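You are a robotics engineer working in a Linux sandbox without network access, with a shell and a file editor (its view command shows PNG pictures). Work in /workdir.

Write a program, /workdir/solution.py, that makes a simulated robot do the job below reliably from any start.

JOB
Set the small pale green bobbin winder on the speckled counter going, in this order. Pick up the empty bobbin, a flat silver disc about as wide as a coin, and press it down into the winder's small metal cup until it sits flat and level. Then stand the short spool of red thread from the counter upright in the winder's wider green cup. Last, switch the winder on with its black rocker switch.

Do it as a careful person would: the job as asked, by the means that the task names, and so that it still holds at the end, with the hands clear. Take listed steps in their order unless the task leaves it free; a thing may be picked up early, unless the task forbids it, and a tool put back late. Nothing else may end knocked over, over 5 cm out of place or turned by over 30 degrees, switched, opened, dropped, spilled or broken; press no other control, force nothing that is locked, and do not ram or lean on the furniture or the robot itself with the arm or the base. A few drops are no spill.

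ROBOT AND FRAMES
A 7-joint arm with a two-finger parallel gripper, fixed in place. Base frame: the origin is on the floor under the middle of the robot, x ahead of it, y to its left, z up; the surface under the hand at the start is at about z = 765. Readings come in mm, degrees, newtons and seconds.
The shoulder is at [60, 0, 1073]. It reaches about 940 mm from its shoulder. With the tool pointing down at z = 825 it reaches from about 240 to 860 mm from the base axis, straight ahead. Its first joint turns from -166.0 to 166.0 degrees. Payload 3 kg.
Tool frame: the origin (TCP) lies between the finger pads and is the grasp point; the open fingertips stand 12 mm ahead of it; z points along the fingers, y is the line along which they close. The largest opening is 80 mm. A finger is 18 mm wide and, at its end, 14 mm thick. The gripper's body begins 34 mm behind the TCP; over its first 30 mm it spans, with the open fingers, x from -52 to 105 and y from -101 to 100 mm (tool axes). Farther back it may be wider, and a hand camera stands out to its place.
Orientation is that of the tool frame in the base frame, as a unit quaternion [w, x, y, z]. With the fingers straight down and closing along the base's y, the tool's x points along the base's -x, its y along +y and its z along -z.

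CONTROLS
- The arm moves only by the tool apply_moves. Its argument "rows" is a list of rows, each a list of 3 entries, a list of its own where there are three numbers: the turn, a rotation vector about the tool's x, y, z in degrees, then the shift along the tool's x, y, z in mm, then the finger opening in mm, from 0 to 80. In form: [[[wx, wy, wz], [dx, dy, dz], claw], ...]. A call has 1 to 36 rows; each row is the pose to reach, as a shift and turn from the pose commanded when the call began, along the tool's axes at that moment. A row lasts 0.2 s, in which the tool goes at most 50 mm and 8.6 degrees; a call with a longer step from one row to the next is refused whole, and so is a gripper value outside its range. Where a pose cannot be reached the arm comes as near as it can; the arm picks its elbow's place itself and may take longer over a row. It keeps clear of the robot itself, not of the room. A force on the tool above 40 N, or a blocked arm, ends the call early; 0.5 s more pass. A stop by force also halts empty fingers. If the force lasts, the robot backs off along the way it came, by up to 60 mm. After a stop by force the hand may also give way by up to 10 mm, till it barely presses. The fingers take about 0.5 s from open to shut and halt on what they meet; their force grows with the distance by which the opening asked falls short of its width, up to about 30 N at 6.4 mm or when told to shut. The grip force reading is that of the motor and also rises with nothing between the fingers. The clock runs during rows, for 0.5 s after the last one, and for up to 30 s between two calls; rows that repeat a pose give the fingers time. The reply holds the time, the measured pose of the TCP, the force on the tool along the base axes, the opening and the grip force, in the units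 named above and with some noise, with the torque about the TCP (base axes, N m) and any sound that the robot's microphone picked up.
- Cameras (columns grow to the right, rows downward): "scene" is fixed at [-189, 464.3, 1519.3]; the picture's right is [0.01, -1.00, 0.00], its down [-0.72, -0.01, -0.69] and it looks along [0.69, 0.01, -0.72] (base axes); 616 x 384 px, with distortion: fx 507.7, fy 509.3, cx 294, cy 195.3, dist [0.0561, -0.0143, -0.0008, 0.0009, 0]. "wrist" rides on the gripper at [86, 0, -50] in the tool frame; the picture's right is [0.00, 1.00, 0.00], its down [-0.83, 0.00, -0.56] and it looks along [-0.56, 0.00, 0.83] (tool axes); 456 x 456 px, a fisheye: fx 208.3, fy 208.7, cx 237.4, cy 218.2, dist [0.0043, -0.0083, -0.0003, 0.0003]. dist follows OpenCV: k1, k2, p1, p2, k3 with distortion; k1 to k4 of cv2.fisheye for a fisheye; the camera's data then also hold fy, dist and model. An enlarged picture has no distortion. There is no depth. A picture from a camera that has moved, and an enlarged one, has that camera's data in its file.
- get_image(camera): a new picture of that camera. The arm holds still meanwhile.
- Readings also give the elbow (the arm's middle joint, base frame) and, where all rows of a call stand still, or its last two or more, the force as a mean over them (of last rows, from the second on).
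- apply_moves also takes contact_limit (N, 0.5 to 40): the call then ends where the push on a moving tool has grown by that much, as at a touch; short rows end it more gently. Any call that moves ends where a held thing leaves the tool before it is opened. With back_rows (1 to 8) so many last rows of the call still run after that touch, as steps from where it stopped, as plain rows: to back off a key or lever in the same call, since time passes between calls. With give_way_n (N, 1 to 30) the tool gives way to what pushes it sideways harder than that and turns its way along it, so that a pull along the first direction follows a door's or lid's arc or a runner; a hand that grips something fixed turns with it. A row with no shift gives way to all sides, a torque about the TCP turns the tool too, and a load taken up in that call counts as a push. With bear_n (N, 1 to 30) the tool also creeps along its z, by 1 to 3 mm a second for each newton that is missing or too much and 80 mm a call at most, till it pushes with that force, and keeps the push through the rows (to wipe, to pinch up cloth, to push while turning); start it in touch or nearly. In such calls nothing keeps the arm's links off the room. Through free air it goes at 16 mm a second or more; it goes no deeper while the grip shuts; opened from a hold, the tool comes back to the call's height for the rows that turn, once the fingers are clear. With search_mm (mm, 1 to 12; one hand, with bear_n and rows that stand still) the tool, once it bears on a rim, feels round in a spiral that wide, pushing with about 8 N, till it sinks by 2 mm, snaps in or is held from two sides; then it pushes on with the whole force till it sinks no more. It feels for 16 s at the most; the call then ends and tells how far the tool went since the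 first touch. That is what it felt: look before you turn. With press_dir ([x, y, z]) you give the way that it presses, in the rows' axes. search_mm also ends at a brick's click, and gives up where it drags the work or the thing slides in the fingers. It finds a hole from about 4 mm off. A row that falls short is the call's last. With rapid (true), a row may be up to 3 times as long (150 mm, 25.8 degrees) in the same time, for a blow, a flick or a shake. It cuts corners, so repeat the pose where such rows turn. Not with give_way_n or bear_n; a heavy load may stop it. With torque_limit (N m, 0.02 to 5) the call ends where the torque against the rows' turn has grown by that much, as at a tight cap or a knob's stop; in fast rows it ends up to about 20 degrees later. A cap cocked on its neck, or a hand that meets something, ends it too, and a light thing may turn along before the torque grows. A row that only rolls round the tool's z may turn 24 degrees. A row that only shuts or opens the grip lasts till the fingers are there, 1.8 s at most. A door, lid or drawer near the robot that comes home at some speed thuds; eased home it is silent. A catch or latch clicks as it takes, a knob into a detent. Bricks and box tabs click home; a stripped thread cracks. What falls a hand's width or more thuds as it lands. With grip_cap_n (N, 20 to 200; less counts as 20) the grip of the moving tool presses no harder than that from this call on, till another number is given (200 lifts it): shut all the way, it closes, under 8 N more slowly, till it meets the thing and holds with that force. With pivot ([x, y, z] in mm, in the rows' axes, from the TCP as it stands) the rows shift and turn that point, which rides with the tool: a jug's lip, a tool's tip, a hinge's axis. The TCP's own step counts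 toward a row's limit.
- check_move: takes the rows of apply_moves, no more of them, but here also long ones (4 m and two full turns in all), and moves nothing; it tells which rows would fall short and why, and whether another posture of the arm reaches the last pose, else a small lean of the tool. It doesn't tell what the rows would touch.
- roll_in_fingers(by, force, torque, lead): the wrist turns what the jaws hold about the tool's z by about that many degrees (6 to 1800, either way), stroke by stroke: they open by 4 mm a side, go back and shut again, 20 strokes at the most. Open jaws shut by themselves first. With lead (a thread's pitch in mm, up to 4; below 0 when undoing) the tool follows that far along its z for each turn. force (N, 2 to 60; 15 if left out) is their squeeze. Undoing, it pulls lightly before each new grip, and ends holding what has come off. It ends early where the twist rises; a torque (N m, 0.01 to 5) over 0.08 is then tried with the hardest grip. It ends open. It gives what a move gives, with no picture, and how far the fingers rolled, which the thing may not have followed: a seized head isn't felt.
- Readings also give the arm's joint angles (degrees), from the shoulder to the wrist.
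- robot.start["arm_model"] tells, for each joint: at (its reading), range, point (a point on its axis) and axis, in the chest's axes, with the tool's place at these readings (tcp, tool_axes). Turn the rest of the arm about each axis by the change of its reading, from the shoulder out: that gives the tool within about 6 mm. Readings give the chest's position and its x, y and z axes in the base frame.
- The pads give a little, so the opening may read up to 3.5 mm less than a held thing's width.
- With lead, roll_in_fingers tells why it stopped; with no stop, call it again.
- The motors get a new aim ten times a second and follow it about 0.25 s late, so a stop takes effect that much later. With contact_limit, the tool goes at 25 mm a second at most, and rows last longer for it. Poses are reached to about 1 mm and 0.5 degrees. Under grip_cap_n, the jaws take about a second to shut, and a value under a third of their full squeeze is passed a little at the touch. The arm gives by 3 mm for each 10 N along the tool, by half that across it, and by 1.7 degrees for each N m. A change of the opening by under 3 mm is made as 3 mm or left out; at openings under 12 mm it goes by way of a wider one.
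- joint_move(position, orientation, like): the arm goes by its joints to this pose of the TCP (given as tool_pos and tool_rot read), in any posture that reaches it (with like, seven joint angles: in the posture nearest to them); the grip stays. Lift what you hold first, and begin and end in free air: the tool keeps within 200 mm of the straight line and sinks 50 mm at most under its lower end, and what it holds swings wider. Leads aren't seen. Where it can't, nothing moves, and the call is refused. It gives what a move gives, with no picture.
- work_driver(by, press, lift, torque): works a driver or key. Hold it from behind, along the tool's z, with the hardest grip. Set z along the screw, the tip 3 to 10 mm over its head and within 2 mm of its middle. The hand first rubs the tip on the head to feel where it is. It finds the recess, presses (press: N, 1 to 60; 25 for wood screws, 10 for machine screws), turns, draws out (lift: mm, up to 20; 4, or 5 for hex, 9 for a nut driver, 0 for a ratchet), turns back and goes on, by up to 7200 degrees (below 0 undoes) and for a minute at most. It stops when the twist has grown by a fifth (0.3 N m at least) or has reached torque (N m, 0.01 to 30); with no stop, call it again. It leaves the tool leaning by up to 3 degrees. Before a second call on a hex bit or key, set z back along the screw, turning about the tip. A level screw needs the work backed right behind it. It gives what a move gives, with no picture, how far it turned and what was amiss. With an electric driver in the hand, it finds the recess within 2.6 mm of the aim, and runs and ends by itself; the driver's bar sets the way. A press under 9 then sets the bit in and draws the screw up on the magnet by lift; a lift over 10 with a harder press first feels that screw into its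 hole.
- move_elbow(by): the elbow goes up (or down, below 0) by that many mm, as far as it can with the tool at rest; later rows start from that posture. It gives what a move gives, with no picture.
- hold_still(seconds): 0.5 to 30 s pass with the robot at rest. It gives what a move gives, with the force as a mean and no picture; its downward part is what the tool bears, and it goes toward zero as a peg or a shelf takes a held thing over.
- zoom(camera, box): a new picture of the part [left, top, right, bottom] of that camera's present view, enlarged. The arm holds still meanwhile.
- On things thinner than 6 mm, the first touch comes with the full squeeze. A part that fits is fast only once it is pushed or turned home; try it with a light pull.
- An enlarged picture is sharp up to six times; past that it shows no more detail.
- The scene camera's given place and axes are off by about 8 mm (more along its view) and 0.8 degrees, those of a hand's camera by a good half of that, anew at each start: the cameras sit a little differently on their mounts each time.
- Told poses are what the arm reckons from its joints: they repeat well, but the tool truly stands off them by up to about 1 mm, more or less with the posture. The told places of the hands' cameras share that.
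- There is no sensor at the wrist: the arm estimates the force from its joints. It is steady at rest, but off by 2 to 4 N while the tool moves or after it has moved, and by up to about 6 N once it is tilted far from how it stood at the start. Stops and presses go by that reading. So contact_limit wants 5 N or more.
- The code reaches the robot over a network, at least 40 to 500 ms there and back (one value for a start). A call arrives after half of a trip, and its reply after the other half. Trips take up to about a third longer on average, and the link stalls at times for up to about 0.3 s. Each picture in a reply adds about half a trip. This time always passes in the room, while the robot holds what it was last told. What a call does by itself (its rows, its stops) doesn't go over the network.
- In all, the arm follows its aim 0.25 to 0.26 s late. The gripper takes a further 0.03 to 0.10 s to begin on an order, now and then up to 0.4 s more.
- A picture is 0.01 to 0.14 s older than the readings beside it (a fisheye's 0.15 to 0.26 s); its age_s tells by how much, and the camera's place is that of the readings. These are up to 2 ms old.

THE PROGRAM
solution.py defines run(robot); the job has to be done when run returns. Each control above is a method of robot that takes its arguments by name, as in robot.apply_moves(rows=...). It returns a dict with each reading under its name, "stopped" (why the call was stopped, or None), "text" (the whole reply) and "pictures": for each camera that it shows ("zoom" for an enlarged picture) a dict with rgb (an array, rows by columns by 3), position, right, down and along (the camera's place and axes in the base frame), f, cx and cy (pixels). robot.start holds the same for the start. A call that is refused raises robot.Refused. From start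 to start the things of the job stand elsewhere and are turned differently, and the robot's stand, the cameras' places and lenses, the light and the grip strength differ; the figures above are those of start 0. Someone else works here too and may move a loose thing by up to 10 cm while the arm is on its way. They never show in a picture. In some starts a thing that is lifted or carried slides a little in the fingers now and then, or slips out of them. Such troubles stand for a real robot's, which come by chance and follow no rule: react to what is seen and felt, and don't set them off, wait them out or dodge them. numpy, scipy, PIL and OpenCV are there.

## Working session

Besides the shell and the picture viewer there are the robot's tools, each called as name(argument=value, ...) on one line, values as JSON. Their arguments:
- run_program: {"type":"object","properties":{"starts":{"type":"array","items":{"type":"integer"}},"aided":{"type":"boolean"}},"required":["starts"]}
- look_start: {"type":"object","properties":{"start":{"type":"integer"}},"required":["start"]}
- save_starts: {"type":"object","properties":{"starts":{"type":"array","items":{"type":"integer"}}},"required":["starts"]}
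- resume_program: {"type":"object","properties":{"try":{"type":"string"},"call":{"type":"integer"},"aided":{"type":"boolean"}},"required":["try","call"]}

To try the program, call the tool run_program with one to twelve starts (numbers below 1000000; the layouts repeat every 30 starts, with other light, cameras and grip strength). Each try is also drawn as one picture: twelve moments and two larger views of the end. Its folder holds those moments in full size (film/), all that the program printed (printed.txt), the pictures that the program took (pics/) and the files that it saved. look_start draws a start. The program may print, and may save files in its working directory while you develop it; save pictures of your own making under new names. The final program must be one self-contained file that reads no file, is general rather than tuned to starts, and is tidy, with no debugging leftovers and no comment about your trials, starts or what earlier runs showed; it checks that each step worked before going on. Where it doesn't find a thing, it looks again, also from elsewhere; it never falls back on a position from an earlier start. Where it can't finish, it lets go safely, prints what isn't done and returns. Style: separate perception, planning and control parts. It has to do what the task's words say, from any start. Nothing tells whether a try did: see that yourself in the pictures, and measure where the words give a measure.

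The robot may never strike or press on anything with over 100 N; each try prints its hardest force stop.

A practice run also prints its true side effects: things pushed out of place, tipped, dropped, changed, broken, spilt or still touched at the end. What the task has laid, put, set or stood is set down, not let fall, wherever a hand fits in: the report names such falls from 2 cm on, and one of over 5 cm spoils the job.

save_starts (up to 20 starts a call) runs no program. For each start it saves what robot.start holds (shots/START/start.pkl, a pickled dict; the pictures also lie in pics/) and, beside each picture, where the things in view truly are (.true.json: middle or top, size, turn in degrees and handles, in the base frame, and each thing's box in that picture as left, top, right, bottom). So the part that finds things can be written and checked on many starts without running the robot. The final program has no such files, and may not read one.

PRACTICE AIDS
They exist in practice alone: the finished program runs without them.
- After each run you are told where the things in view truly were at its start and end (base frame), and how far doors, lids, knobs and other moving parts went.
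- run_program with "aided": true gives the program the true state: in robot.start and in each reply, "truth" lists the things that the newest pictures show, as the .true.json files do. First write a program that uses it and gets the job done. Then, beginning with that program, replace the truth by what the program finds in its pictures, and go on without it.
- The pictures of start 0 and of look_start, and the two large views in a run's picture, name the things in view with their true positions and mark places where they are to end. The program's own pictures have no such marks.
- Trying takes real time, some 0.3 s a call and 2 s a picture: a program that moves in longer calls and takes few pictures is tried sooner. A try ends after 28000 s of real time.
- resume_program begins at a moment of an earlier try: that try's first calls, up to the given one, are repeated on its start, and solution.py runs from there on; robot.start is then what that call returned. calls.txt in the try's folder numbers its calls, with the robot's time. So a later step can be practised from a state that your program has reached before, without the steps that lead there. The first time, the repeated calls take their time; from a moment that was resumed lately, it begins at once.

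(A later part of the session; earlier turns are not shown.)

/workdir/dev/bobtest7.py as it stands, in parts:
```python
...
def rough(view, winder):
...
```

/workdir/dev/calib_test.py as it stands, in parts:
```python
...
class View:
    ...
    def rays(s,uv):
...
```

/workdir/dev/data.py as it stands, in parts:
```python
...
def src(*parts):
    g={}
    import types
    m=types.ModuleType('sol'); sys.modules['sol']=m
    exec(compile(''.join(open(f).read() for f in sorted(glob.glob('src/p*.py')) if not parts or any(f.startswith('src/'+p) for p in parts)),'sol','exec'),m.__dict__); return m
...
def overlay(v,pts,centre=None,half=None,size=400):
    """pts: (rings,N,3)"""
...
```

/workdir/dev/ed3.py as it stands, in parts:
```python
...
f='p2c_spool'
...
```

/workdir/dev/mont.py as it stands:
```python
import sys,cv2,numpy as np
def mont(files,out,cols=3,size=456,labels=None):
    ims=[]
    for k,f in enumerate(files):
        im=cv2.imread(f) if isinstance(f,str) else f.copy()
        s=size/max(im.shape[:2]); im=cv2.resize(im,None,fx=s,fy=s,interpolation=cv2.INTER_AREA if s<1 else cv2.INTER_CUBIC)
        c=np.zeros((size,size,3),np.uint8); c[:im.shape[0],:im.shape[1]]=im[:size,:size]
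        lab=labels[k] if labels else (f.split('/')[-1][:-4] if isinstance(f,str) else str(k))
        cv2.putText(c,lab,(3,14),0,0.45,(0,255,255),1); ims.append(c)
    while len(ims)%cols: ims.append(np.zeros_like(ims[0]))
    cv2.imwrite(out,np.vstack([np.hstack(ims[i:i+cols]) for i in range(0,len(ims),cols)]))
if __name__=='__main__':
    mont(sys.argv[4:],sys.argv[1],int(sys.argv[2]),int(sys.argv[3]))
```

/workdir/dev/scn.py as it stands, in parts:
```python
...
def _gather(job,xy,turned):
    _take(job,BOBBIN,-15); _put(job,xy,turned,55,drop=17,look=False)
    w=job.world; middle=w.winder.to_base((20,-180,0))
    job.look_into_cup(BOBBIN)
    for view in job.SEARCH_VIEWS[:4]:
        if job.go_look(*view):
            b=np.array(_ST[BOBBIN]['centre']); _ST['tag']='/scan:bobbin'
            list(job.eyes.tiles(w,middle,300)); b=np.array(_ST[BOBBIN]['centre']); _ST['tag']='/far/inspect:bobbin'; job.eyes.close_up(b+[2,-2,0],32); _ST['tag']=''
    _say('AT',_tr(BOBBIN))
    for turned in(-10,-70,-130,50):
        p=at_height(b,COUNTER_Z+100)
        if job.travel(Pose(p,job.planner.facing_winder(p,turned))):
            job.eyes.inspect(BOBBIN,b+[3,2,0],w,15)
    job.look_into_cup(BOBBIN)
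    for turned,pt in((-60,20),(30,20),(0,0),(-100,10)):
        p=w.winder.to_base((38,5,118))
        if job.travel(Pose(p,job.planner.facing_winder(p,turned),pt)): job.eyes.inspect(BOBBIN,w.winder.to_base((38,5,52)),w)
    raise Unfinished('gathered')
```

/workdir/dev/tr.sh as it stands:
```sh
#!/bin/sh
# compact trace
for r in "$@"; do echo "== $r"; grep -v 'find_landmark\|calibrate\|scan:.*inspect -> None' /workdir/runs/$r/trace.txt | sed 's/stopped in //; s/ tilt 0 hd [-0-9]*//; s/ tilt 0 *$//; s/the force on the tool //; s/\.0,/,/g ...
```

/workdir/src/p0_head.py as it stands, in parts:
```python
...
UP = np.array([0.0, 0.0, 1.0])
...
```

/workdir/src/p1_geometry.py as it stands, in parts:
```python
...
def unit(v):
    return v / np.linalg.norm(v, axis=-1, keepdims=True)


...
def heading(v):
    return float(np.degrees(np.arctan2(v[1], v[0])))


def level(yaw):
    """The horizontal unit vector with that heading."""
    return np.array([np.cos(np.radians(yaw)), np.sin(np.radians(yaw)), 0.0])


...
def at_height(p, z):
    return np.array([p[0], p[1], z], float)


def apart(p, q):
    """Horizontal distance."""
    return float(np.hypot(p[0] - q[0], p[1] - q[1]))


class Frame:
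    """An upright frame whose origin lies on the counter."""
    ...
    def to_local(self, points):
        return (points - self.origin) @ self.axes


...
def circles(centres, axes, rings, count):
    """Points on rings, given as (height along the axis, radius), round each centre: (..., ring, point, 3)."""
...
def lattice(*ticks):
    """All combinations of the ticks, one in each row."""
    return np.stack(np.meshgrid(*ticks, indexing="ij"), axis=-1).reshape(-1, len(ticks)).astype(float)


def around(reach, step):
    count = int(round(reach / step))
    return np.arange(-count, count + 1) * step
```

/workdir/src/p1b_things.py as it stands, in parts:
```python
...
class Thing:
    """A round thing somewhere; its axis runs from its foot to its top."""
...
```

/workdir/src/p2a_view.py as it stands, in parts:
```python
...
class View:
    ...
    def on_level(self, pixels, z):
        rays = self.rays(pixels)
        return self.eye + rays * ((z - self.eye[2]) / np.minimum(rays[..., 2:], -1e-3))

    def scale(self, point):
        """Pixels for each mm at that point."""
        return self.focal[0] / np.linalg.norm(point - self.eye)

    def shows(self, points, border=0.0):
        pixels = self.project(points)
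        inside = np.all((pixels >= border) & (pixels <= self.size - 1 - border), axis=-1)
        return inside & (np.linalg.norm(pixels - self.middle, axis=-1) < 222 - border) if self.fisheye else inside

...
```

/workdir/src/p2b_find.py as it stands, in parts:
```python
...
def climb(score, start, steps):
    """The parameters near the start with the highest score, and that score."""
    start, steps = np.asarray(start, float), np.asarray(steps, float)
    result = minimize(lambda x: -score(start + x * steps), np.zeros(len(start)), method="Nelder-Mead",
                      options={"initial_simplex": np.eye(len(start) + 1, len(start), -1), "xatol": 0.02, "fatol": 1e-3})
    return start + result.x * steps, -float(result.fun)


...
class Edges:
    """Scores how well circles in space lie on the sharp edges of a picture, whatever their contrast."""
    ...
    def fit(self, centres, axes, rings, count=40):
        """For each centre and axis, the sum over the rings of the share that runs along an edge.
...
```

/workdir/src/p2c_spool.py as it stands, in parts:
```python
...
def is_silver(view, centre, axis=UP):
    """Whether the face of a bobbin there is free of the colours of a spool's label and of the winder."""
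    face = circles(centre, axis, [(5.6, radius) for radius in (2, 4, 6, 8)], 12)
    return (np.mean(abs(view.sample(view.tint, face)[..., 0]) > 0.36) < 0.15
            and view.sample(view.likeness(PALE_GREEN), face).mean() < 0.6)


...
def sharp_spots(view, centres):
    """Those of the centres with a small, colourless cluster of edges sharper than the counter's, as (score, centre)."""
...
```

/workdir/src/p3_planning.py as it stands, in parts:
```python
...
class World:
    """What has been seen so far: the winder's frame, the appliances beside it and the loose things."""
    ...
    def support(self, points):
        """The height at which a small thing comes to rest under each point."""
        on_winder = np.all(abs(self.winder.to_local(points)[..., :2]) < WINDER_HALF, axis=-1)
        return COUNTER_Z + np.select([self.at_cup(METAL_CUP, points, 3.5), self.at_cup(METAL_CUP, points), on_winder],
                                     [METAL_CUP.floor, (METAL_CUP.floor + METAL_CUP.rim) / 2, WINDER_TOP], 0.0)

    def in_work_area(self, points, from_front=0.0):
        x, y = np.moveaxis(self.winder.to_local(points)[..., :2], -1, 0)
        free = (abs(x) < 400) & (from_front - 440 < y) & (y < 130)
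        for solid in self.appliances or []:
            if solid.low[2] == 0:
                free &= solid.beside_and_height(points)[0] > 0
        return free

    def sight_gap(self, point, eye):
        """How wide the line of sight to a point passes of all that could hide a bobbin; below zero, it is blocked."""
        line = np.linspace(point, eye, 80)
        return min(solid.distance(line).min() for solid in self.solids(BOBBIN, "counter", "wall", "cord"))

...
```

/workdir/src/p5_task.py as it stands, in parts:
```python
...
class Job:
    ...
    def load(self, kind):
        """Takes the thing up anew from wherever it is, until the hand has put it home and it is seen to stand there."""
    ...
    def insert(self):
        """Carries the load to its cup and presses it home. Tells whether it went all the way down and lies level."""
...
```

```bash
cd /workdir && sh dev/tr.sh 045_start161 | tail -70; ls runs | tail -40 | tr '\n' ' '
```

```text
== 045_start161
 59.8 #3 survey.rough_winder -> frame [17, 11.9, 0] -0.3 
 83.2 #17 survey.exact_winder -> frame [-0, -0.1, 0] 0.2 
 86.2 #19 look_into_cup:bobbin.inspect -> None 
 89.4 #29 load:bobbin.scan -> None 
101.1 #51 load:bobbin.scan -> None (3s)
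111.7 #71 load:bobbin.scan -> None 
121.7 #92 load:bobbin.scan -> None (3s)
133.8 #113 load:bobbin.scan -> None (3s)
133.8 #113 load:bobbin.take_hints -> ([13.9, 110.9, 5.9], [-124.8, -334, 5.9], [-131.5, -286.3, 5.9], [17.8, -366.9, 5.9], [125.2, -213.8, 5.9]) 
145.3 #115 examine.inspect -> None 
148.5 #117 examine.inspect -> None 
151.6 #119 examine.inspect -> None 
156.4 #121 examine.inspect -> None 
159.6 #123 examine.inspect -> None 
162.9 #125 examine.inspect -> None 
168.2 #127 examine.inspect -> None 
171.8 #129 examine.inspect -> None 
175.8 #131 examine.inspect -> None 
180.6 #133 examine.inspect -> None 
183.7 #135 examine.inspect -> None 
186.9 #137 examine.inspect -> None 
192.1 #139 look_into_cup:bobbin.inspect -> bobbin [35, 5.5, 51.9] TRUE [16.8, -61.5, 10] tilt 90 
192.1 grasp -> plan [36.5, 5.2, 65.6] cost 16 yaw 350 pitch 20 top 150
196.6 #142 pick_up.inspect -> bobbin [42.4, 3.2, 57.5] tilt 47 hd 38 TRUE [16.8, -61.5, 10] tilt 90 
196.6 grasp -> plan [42.4, 3.2, 63.5] cost 29 yaw 218 pitch 20 top 118
202.2 #145 pick_up.inspect -> bobbin [34.6, 1.1, 53.9] TRUE [16.8, -61.5, 10] tilt 90 
202.2 grasp -> plan [35.9, 1.9, 67.6] cost 15 yaw 390 pitch 20 top 120
209.8 #149 pick_up.inspect -> bobbin [42.3, 7.2, 59.5] tilt 47 hd 48 TRUE [16.8, -61.5, 10] tilt 90 
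209.8 grasp -> plan [42.3, 7.2, 64.4] cost 20 yaw 408 pitch -10 top 120
212.8 #152 pick_up.inspect -> bobbin [47.1, 14.4, 59.2] tilt 79 hd 52 TRUE [16.8, -61.5, 10] tilt 90 
212.8 grasp -> plan [47.1, 14.4, 64.7] cost 27 yaw 412 pitch -10 top 117
214.9 #155 pick_up.inspect -> bobbin [47.3, 18.3, 53.9] TRUE [16.8, -61.5, 10] tilt 90 
214.9 grasp -> plan [48, 19.6, 67.6] cost 11 yaw 420 pitch 20 top 120
217.9 #158 pick_up.inspect -> bobbin [42.2, 11.1, 59.8] tilt 64 hd 73 TRUE [16.8, -61.5, 10] tilt 90 
217.9 grasp -> plan [42.2, 11.1, 64.4] cost 25 yaw 433 pitch -10 top 120
220.7 #161 pick_up.inspect -> bobbin [42.1, 20.5, 53.9] TRUE [16.8, -61.5, 10] tilt 90 
220.7 grasp -> plan [42.4, 22, 67.6] cost 23 yaw 440 pitch 20 top 120
223.6 #164 pick_up.inspect -> bobbin [39, 11.2, 59.8] tilt 67 hd 75 TRUE [16.8, -61.5, 10] tilt 90 
223.6 grasp -> plan [39, 11.2, 64.4] cost 41 yaw 435 pitch 10 top 120
223.6 #164 pick_up.elbow_swing -> None 
226.2 #167 pick_up.inspect -> bobbin [40, 12.6, 59.8] tilt 66 hd 75 TRUE [16.8, -61.5, 10] tilt 90 
234.6 #172 let_go.inspect -> bobbin [39.5, 11.5, 59.7] tilt 69 hd 74 TRUE [16.8, -61.5, 10] tilt 90 
237.7 #183 load:bobbin.scan -> None 
249.7 #205 load:bobbin.scan -> None (3s)
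260.1 #224 load:bobbin.scan -> None (3s)
269.8 #245 load:bobbin.scan -> None (3s)
281.6 #266 load:bobbin.scan -> None (3s)
281.6 #266 load:bobbin.take_hints -> ([-124.8, -334, 5.9], [-132.6, -285.2, 5.9], [20, -61, 5.9], [15.4, 110.9, 5.9], [17.8, -363.6, 5.9]) 
293.4 #268 examine.inspect -> None 
296.5 #270 examine.inspect -> None 
299.7 #272 examine.inspect -> None 
304.5 #274 examine.inspect -> None 
307.7 #276 examine.inspect -> None 
311.0 #278 examine.inspect -> None 
315.7 #280 examine.inspect -> None 
319.1 #282 examine.inspect -> bobbin [17.1, -61.2, 11.2] tilt 41 hd -99 TRUE [16.8, -61.5, 10] tilt 90 
319.1 grasp -> plan [17.1, -61.2, 16.4] cost 45 yaw 441 pitch 10 top 100
319.1 #282 pick_up.elbow_swing -> None 
322.8 #285 pick_up.inspect -> None 
322.8 #293 pick_up.scan -> None 
330.4 #295 examine.inspect -> None 
334.3 #297 examine.inspect -> None 
338.3 #299 examine.inspect -> None 
039_start31 039_start33 039_start47 039_start52 039_start59 040_start151 040_start152 040_start153 040_start154 040_start155 040_start156 040_start157 040_start158 040_start159 040_start160 041_start161 041_start162 041_start163 041_start164 041_start165 041_start166 041_start167 041_start168 041_start169 041_start170 042_start161 042_start169 043_start161 044_start161 045_start161 046_start60 046_start61 046_start62 046_start63 046_start64 046_start65 046_start66 046_start67 046_start68 046_start69 
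```

```bash
cd /workdir && cat > dev/bv.py <<'EOF'
import sys; sys.path.insert(0,'dev')
from data import *
D=pickle.load(open('dev/bobviews.pkl','rb'))
def view(S,o):
    p=dict(o['pic']); p['rgb']=cv2.imdecode(np.frombuffer(p['rgb'],np.uint8),1)
    return S.View(p,o['m'],o['cast'])
def world(S,o):
    w=S.World(S.Frame(*o['F'])); w.appliances=[]; return w
EOF
cat > dev/show_edge.py <<'EOF'
from bv import *
S=src('p0','p1','p2','p3_'); ims=[]
for o in D:
    if o['tilt']>80 and o['run'] in('045_start161','046_start60'):
        v=view(S,o)
        if v.shows(o['b'],10) and world(S,o).sight_gap(o['b'],v.eye)>-8:
            im=overlay(v,np.zeros((0,3)),o['b'],28,200)
            cv2.putText(im,'%s %d %s d%.0f s%.1f'%(o['run'][-3:],o['i'],o['tag'].split('/')[-1][:4],np.linalg.norm(v.eye-o['b']),v.scale(o['b'])),(2,12),0,0.42,(0,255,255),1)
            ims.append(im)
print(len(ims))
while len(ims)%8: ims.append(np.zeros_like(ims[0]))
cv2.imwrite('m0.png',np.vstack([np.hstack(ims[k:k+8]) for k in range(0,len(ims),8)]))
EOF
cd /workdir && PYTHONPATH=dev python dev/show_edge.py
```

```text
Traceback (most recent call last):
  File "/workdir/dev/show_edge.py", line 1, in <module>
    from bv import *
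  File "/workdir/dev/bv.py", line 2, in <module>
    from data import *
  File "/workdir/dev/data.py", line 1, in <module>
    import pickle,json,glob,sys,time,numpy as np,cv2
ModuleNotFoundError: No module named 'cv2'
```

View /workdir/m0.png

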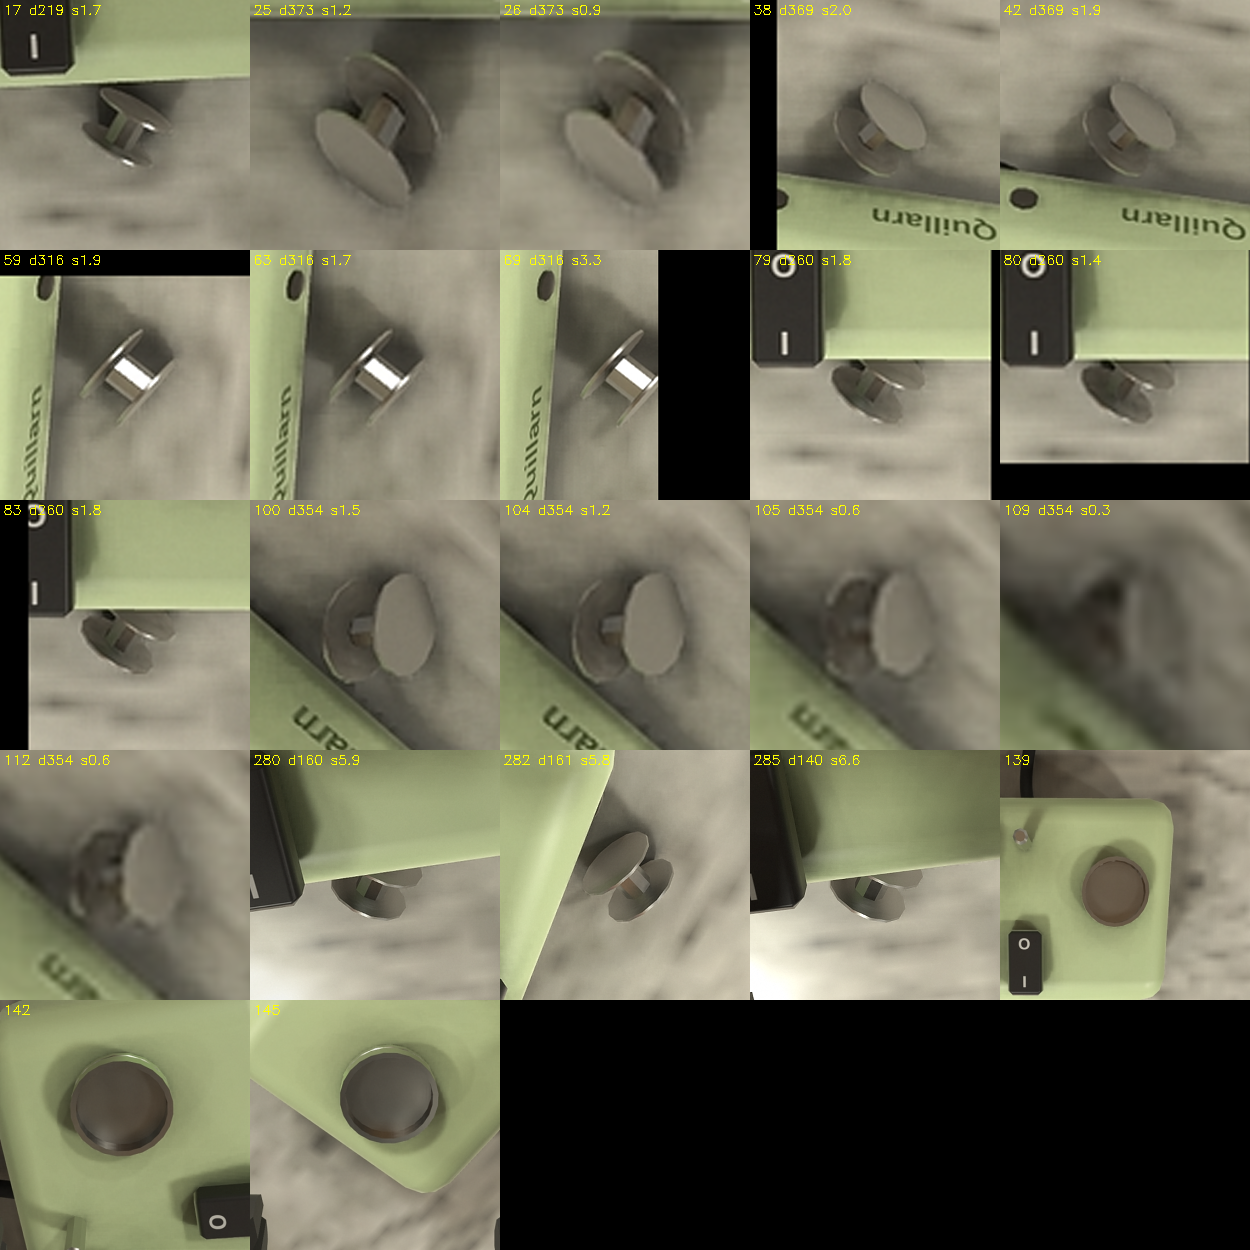

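```bash
cd /workdir && echo $PYTHONPATH && python dev/show_edge.py
```

```text
60
```

View /workdir/m0.png

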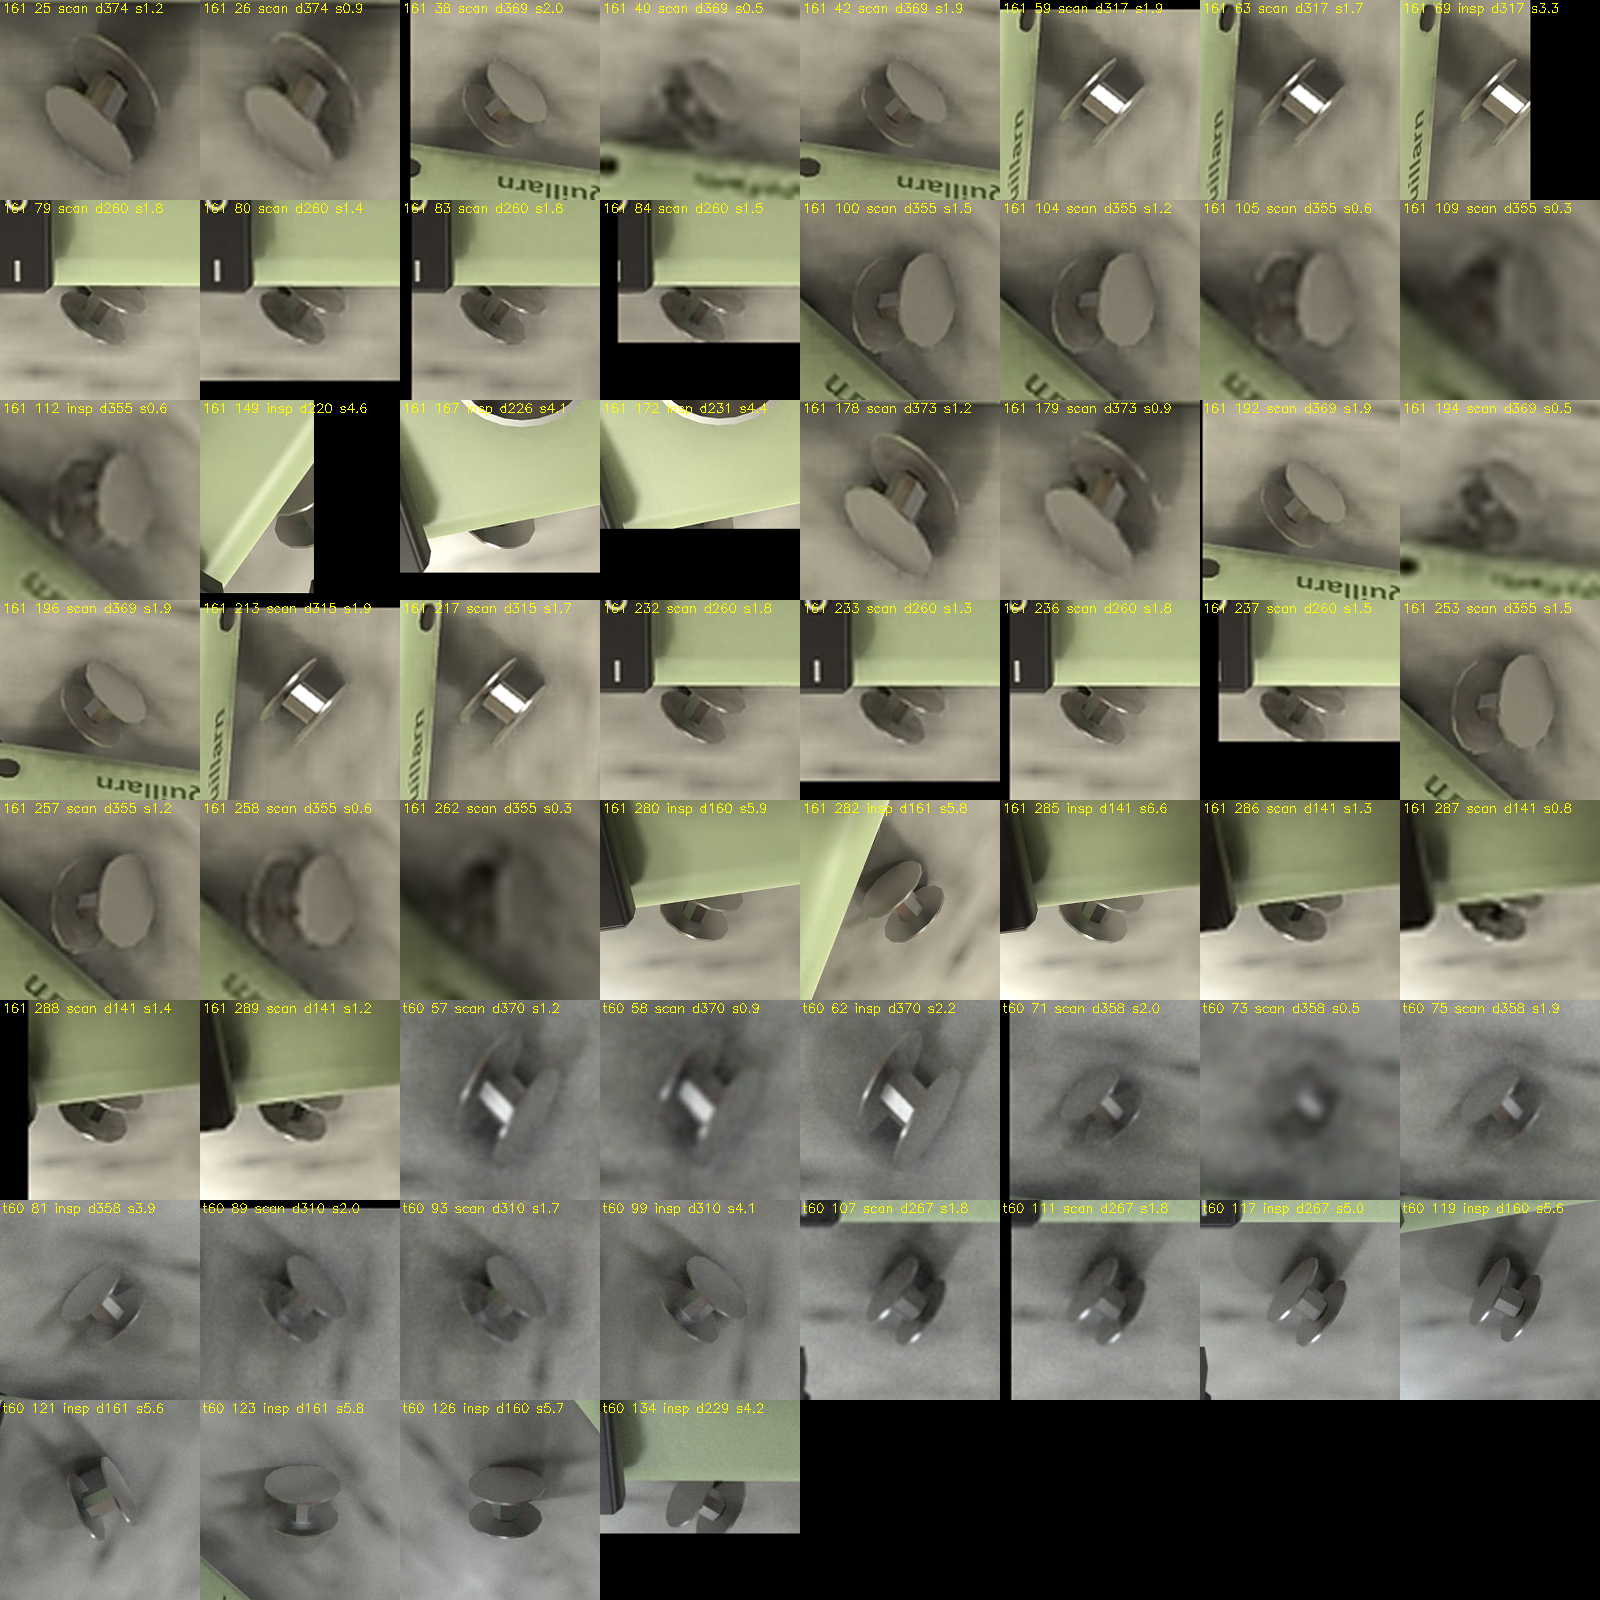

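```bash
cd /workdir && cat > dev/edge1.py <<'EOF'
from bv import *
from multiprocessing import Pool
cv2.setNumThreads(1)
S=src('p0','p1','p2','p3_'); UP=S.UP
def edge_fit(view,ground,reach,edges,rough):
    def place(x):
        centre=ground+np.stack([x[...,0],x[...,1],0*x[...,0]+10.3],-1); yaw=np.radians(x[...,2])
        return centre,np.stack([np.cos(yaw),np.sin(yaw),0*yaw],-1)
    def averted(x):
        c,a=place(x); return np.maximum(0.2-(S.unit(view.eye-c)*a).sum(-1),0)
    t=S.around(reach,1.5); tries=S.lattice(t,t,range(0,360,8)); tries=tries[averted(tries)==0]
    if not len(tries): return None,0
    r=rough.fit(*place(tries),S.FLANGES,28)
    fits=[S.climb(lambda x:edges.fit(*place(x[None]),S.FLANGES,60)[0]-5*averted(x),s,(.5,.5,4)) for s in tries[np.argsort(-r)[:2]]]
    x,sc=max(fits,key=lambda f:f[1]); return S.Thing(S.BOBBIN,*place(x)),sc
def one(k):
    o=D[k]; v=view(S,o); w=world(S,o); out=[]
    px=S.lattice(np.arange(8,448,3.),np.arange(8,448,3.)); px=px[v.rays(px)[:,2]<-0.3]
    if len(px)<100: return out
    c=v.on_level(px,765+5.85); c=c[w.in_work_area(c)&(w.support(c)==765)]
    if len(c)<100: return out
    c=c[np.argsort(np.linalg.norm(c-c.mean(0),axis=1))]
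    pk=S.peaks; S.peaks=lambda a,b,l:pk(a,b,0.05)
    sp=S.sharp_spots(v,c); S.peaks=pk
    e=S.Edges(v); t=time.time()
    for s,p in sp:
        if w.sight_gap(p,v.eye)<-4: continue
        th,sc=edge_fit(v,S.at_height(p,765),7.5,e,S.Edges(v,max(1.4,v.scale(p))))
        if th: out.append((k,s,sc,S.apart(th.centre,o['b']),v.scale(p),S.is_silver(v,th.centre,th.axis),S.heading(th.axis),th.centre,S.unit(v.eye-th.centre)@th.axis))
    return out
ks=[k for k,o in enumerate(D) if o['tag'].endswith('scan:bobbin')]
t=time.time()
with Pool(2) as P: R=[x for r in P.map(one,ks,8) for x in r]
pickle.dump(R,open('dev/edge1.pkl','wb')); print(len(R),time.time()-t)
for x in R:
    o=D[x[0]]
    if o['tilt']>80 and x[3]<12 and o['run'][:3]!='044': print('T',o['run'],o['i'],'sharp %.2f fit %.2f err %.1f scale %.1f silver %s hd %.0f'%x[1:7],'face %.2f'%x[8])
F=sorted([x for x in R if x[3]>25 and x[5]],key=lambda x:-x[2]); print(len(F),np.percentile([x[2] for x in F],[50,90,99]))
for x in F[:14]: print('F',D[x[0]]['run'],D[x[0]]['i'],'sharp %.2f fit %.2f err %.1f scale %.1f'%x[1:5],world(S,D[x[0]]).winder.to_local(x[7]).round(),'face %.2f'%x[8])
EOF
python dev/edge1.py
```

```text
4422 224.73630547523499
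T 045_start161 25 sharp 0.44 fit 1.08 err 1.3 scale 1.2 silver True hd -171 face 0.37
T 045_start161 26 sharp 0.51 fit 0.86 err 1.5 scale 0.9 silver True hd -169 face 0.38
T 045_start161 42 sharp 0.25 fit 1.16 err 1.6 scale 1.8 silver True hd -172 face 0.43
T 045_start161 43 sharp 0.41 fit 0.69 err 1.5 scale 2.0 silver True hd -170 face 0.45
T 045_start161 59 sharp 0.59 fit 0.50 err 4.9 scale 1.9 silver True hd -69 face 0.43
T 045_start161 63 sharp 0.52 fit 0.45 err 1.8 scale 1.7 silver True hd -47 face 0.35
T 045_start161 79 sharp 0.46 fit 0.90 err 0.9 scale 1.7 silver True hd 13 face 0.40
T 045_start161 80 sharp 0.48 fit 0.96 err 0.7 scale 1.3 silver True hd 14 face 0.40
T 045_start161 83 sharp 0.50 fit 0.93 err 1.0 scale 1.8 silver True hd 14 face 0.40
T 045_start161 84 sharp 0.51 fit 0.90 err 0.5 scale 1.4 silver False hd 15 face 0.41
T 045_start161 101 sharp 0.37 fit 0.42 err 9.0 scale 1.2 silver True hd -133 face 0.68
T 045_start161 178 sharp 0.43 fit 1.06 err 0.7 scale 1.2 silver True hd -164 face 0.40
T 045_start161 197 sharp 0.39 fit 0.66 err 1.0 scale 2.0 silver True hd -173 face 0.43
T 045_start161 213 sharp 0.57 fit 0.44 err 6.7 scale 1.9 silver True hd -56 face 0.38
T 045_start161 217 sharp 0.54 fit 0.49 err 9.0 scale 1.7 silver True hd -30 face 0.23
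T 045_start161 232 sharp 0.46 fit 0.83 err 5.3 scale 1.7 silver False hd 43 face 0.44
T 045_start161 233 sharp 0.47 fit 0.94 err 0.7 scale 1.3 silver True hd 13 face 0.40
T 045_start161 236 sharp 0.49 fit 0.93 err 0.9 scale 1.8 silver True hd 14 face 0.41
T 045_start161 237 sharp 0.55 fit 0.90 err 0.4 scale 1.4 silver False hd 14 face 0.41
T 045_start161 289 sharp 0.42 fit 0.95 err 0.3 scale 1.1 silver False hd 12 face 0.49
T 046_start60 57 sharp 0.64 fit 0.72 err 0.9 scale 1.2 silver True hd -88 face 0.29
T 046_start60 58 sharp 0.60 fit 0.54 err 10.0 scale 0.9 silver True hd -94 face 0.32
T 046_start60 71 sharp 0.49 fit 0.84 err 1.4 scale 2.0 silver True hd -84 face 0.38
T 046_start60 73 sharp 0.46 fit 0.94 err 2.9 scale 0.5 silver True hd -136 face 0.54
T 046_start60 75 sharp 0.48 fit 0.69 err 1.4 scale 1.9 silver True hd -84 face 0.38
T 046_start60 89 sharp 0.38 fit 0.96 err 0.7 scale 1.9 silver True hd -84 face 0.41
T 046_start60 93 sharp 0.37 fit 1.03 err 0.8 scale 1.7 silver True hd -84 face 0.41
T 046_start60 107 sharp 0.52 fit 0.92 err 3.5 scale 1.7 silver True hd 106 face 0.22
T 046_start60 111 sharp 0.54 fit 0.86 err 3.4 scale 1.7 silver True hd 107 face 0.22
4199 [0.62058938 0.97302534 1.22432592]
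F 039_start33 36 sharp 0.43 fit 1.70 err 227.8 scale 0.4 [-184. -200.   10.] face 0.25
F 042_start169 21 sharp 0.46 fit 1.69 err 357.6 scale 0.4 [-352.   18.   10.] face 0.20
F 045_start161 107 sharp 0.60 fit 1.56 err 631.0 scale 0.5 [ 646. -110.   10.] face 0.20
F 035_start129 34 sharp 0.49 fit 1.54 err 560.7 scale 0.3 [ 493. -306.   10.] face 0.20
F 044_start161 105 sharp 0.42 fit 1.48 err 248.4 scale 0.4 [-178.   93.   10.] face 0.20
F 045_start161 286 sharp 0.41 fit 1.42 err 333.9 scale 0.5 [-264. -242.   10.] face 0.20
F 046_start67 107 sharp 0.48 fit 1.40 err 555.3 scale 0.4 [393.  -9.  10.] face 0.20
F 044_start161 88 sharp 0.47 fit 1.39 err 350.3 scale 0.5 [363. -11.  10.] face 0.20
F 045_start161 241 sharp 0.47 fit 1.39 err 340.1 scale 0.5 [353.  -9.  10.] face 0.20
F 044_start161 88 sharp 0.43 fit 1.39 err 366.9 scale 0.5 [380. -11.  10.] face 0.20
F 046_start69 121 sharp 0.45 fit 1.39 err 374.1 scale 0.4 [402.  -7.  10.] face 0.20
F 044_start161 222 sharp 0.46 fit 1.38 err 269.1 scale 0.4 [-192.  108.   10.] face 0.20
F 045_start161 88 sharp 0.50 fit 1.38 err 327.3 scale 0.5 [340.  -9.  10.] face 0.20
F 045_start161 105 sharp 0.45 fit 1.38 err 270.5 scale 0.4 [-195.  107.   10.] face 0.20
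```

```bash
cd /workdir && cat > dev/edge2.py <<'EOF'
from bv import *
S=src('p0','p1','p2','p3_'); R=pickle.load(open('dev/edge1.pkl','rb'))
F=sorted([x for x in R if x[3]>25 and x[5] and x[4]>0.85],key=lambda x:-x[2]); print(len(F),np.percentile([x[2] for x in F],[50,90,99]))
ims=[]
for x in F[:48]:
    o=D[x[0]]; v=view(S,o); loc=world(S,o).winder.to_local(x[7]).round()
    im=overlay(v,S.circles(x[7],S.level(x[6]),S.FLANGES,20),x[7],28,200)
    cv2.putText(im,'%s f%.2f s%.2f a%.2f'%(o['run'][-3:],x[2],x[1],x[8]),(2,12),0,0.42,(0,255,255),1); cv2.putText(im,'%d %d'%tuple(loc[:2]),(2,192),0,0.42,(0,255,255),1); ims.append(im)
cv2.imwrite('m0.png',np.vstack([np.hstack(ims[k:k+8]) for k in range(0,len(ims),8)]))
EOF
python dev/edge2.py
```

```text
2556 [0.61494452 0.90780559 1.15164796]
```

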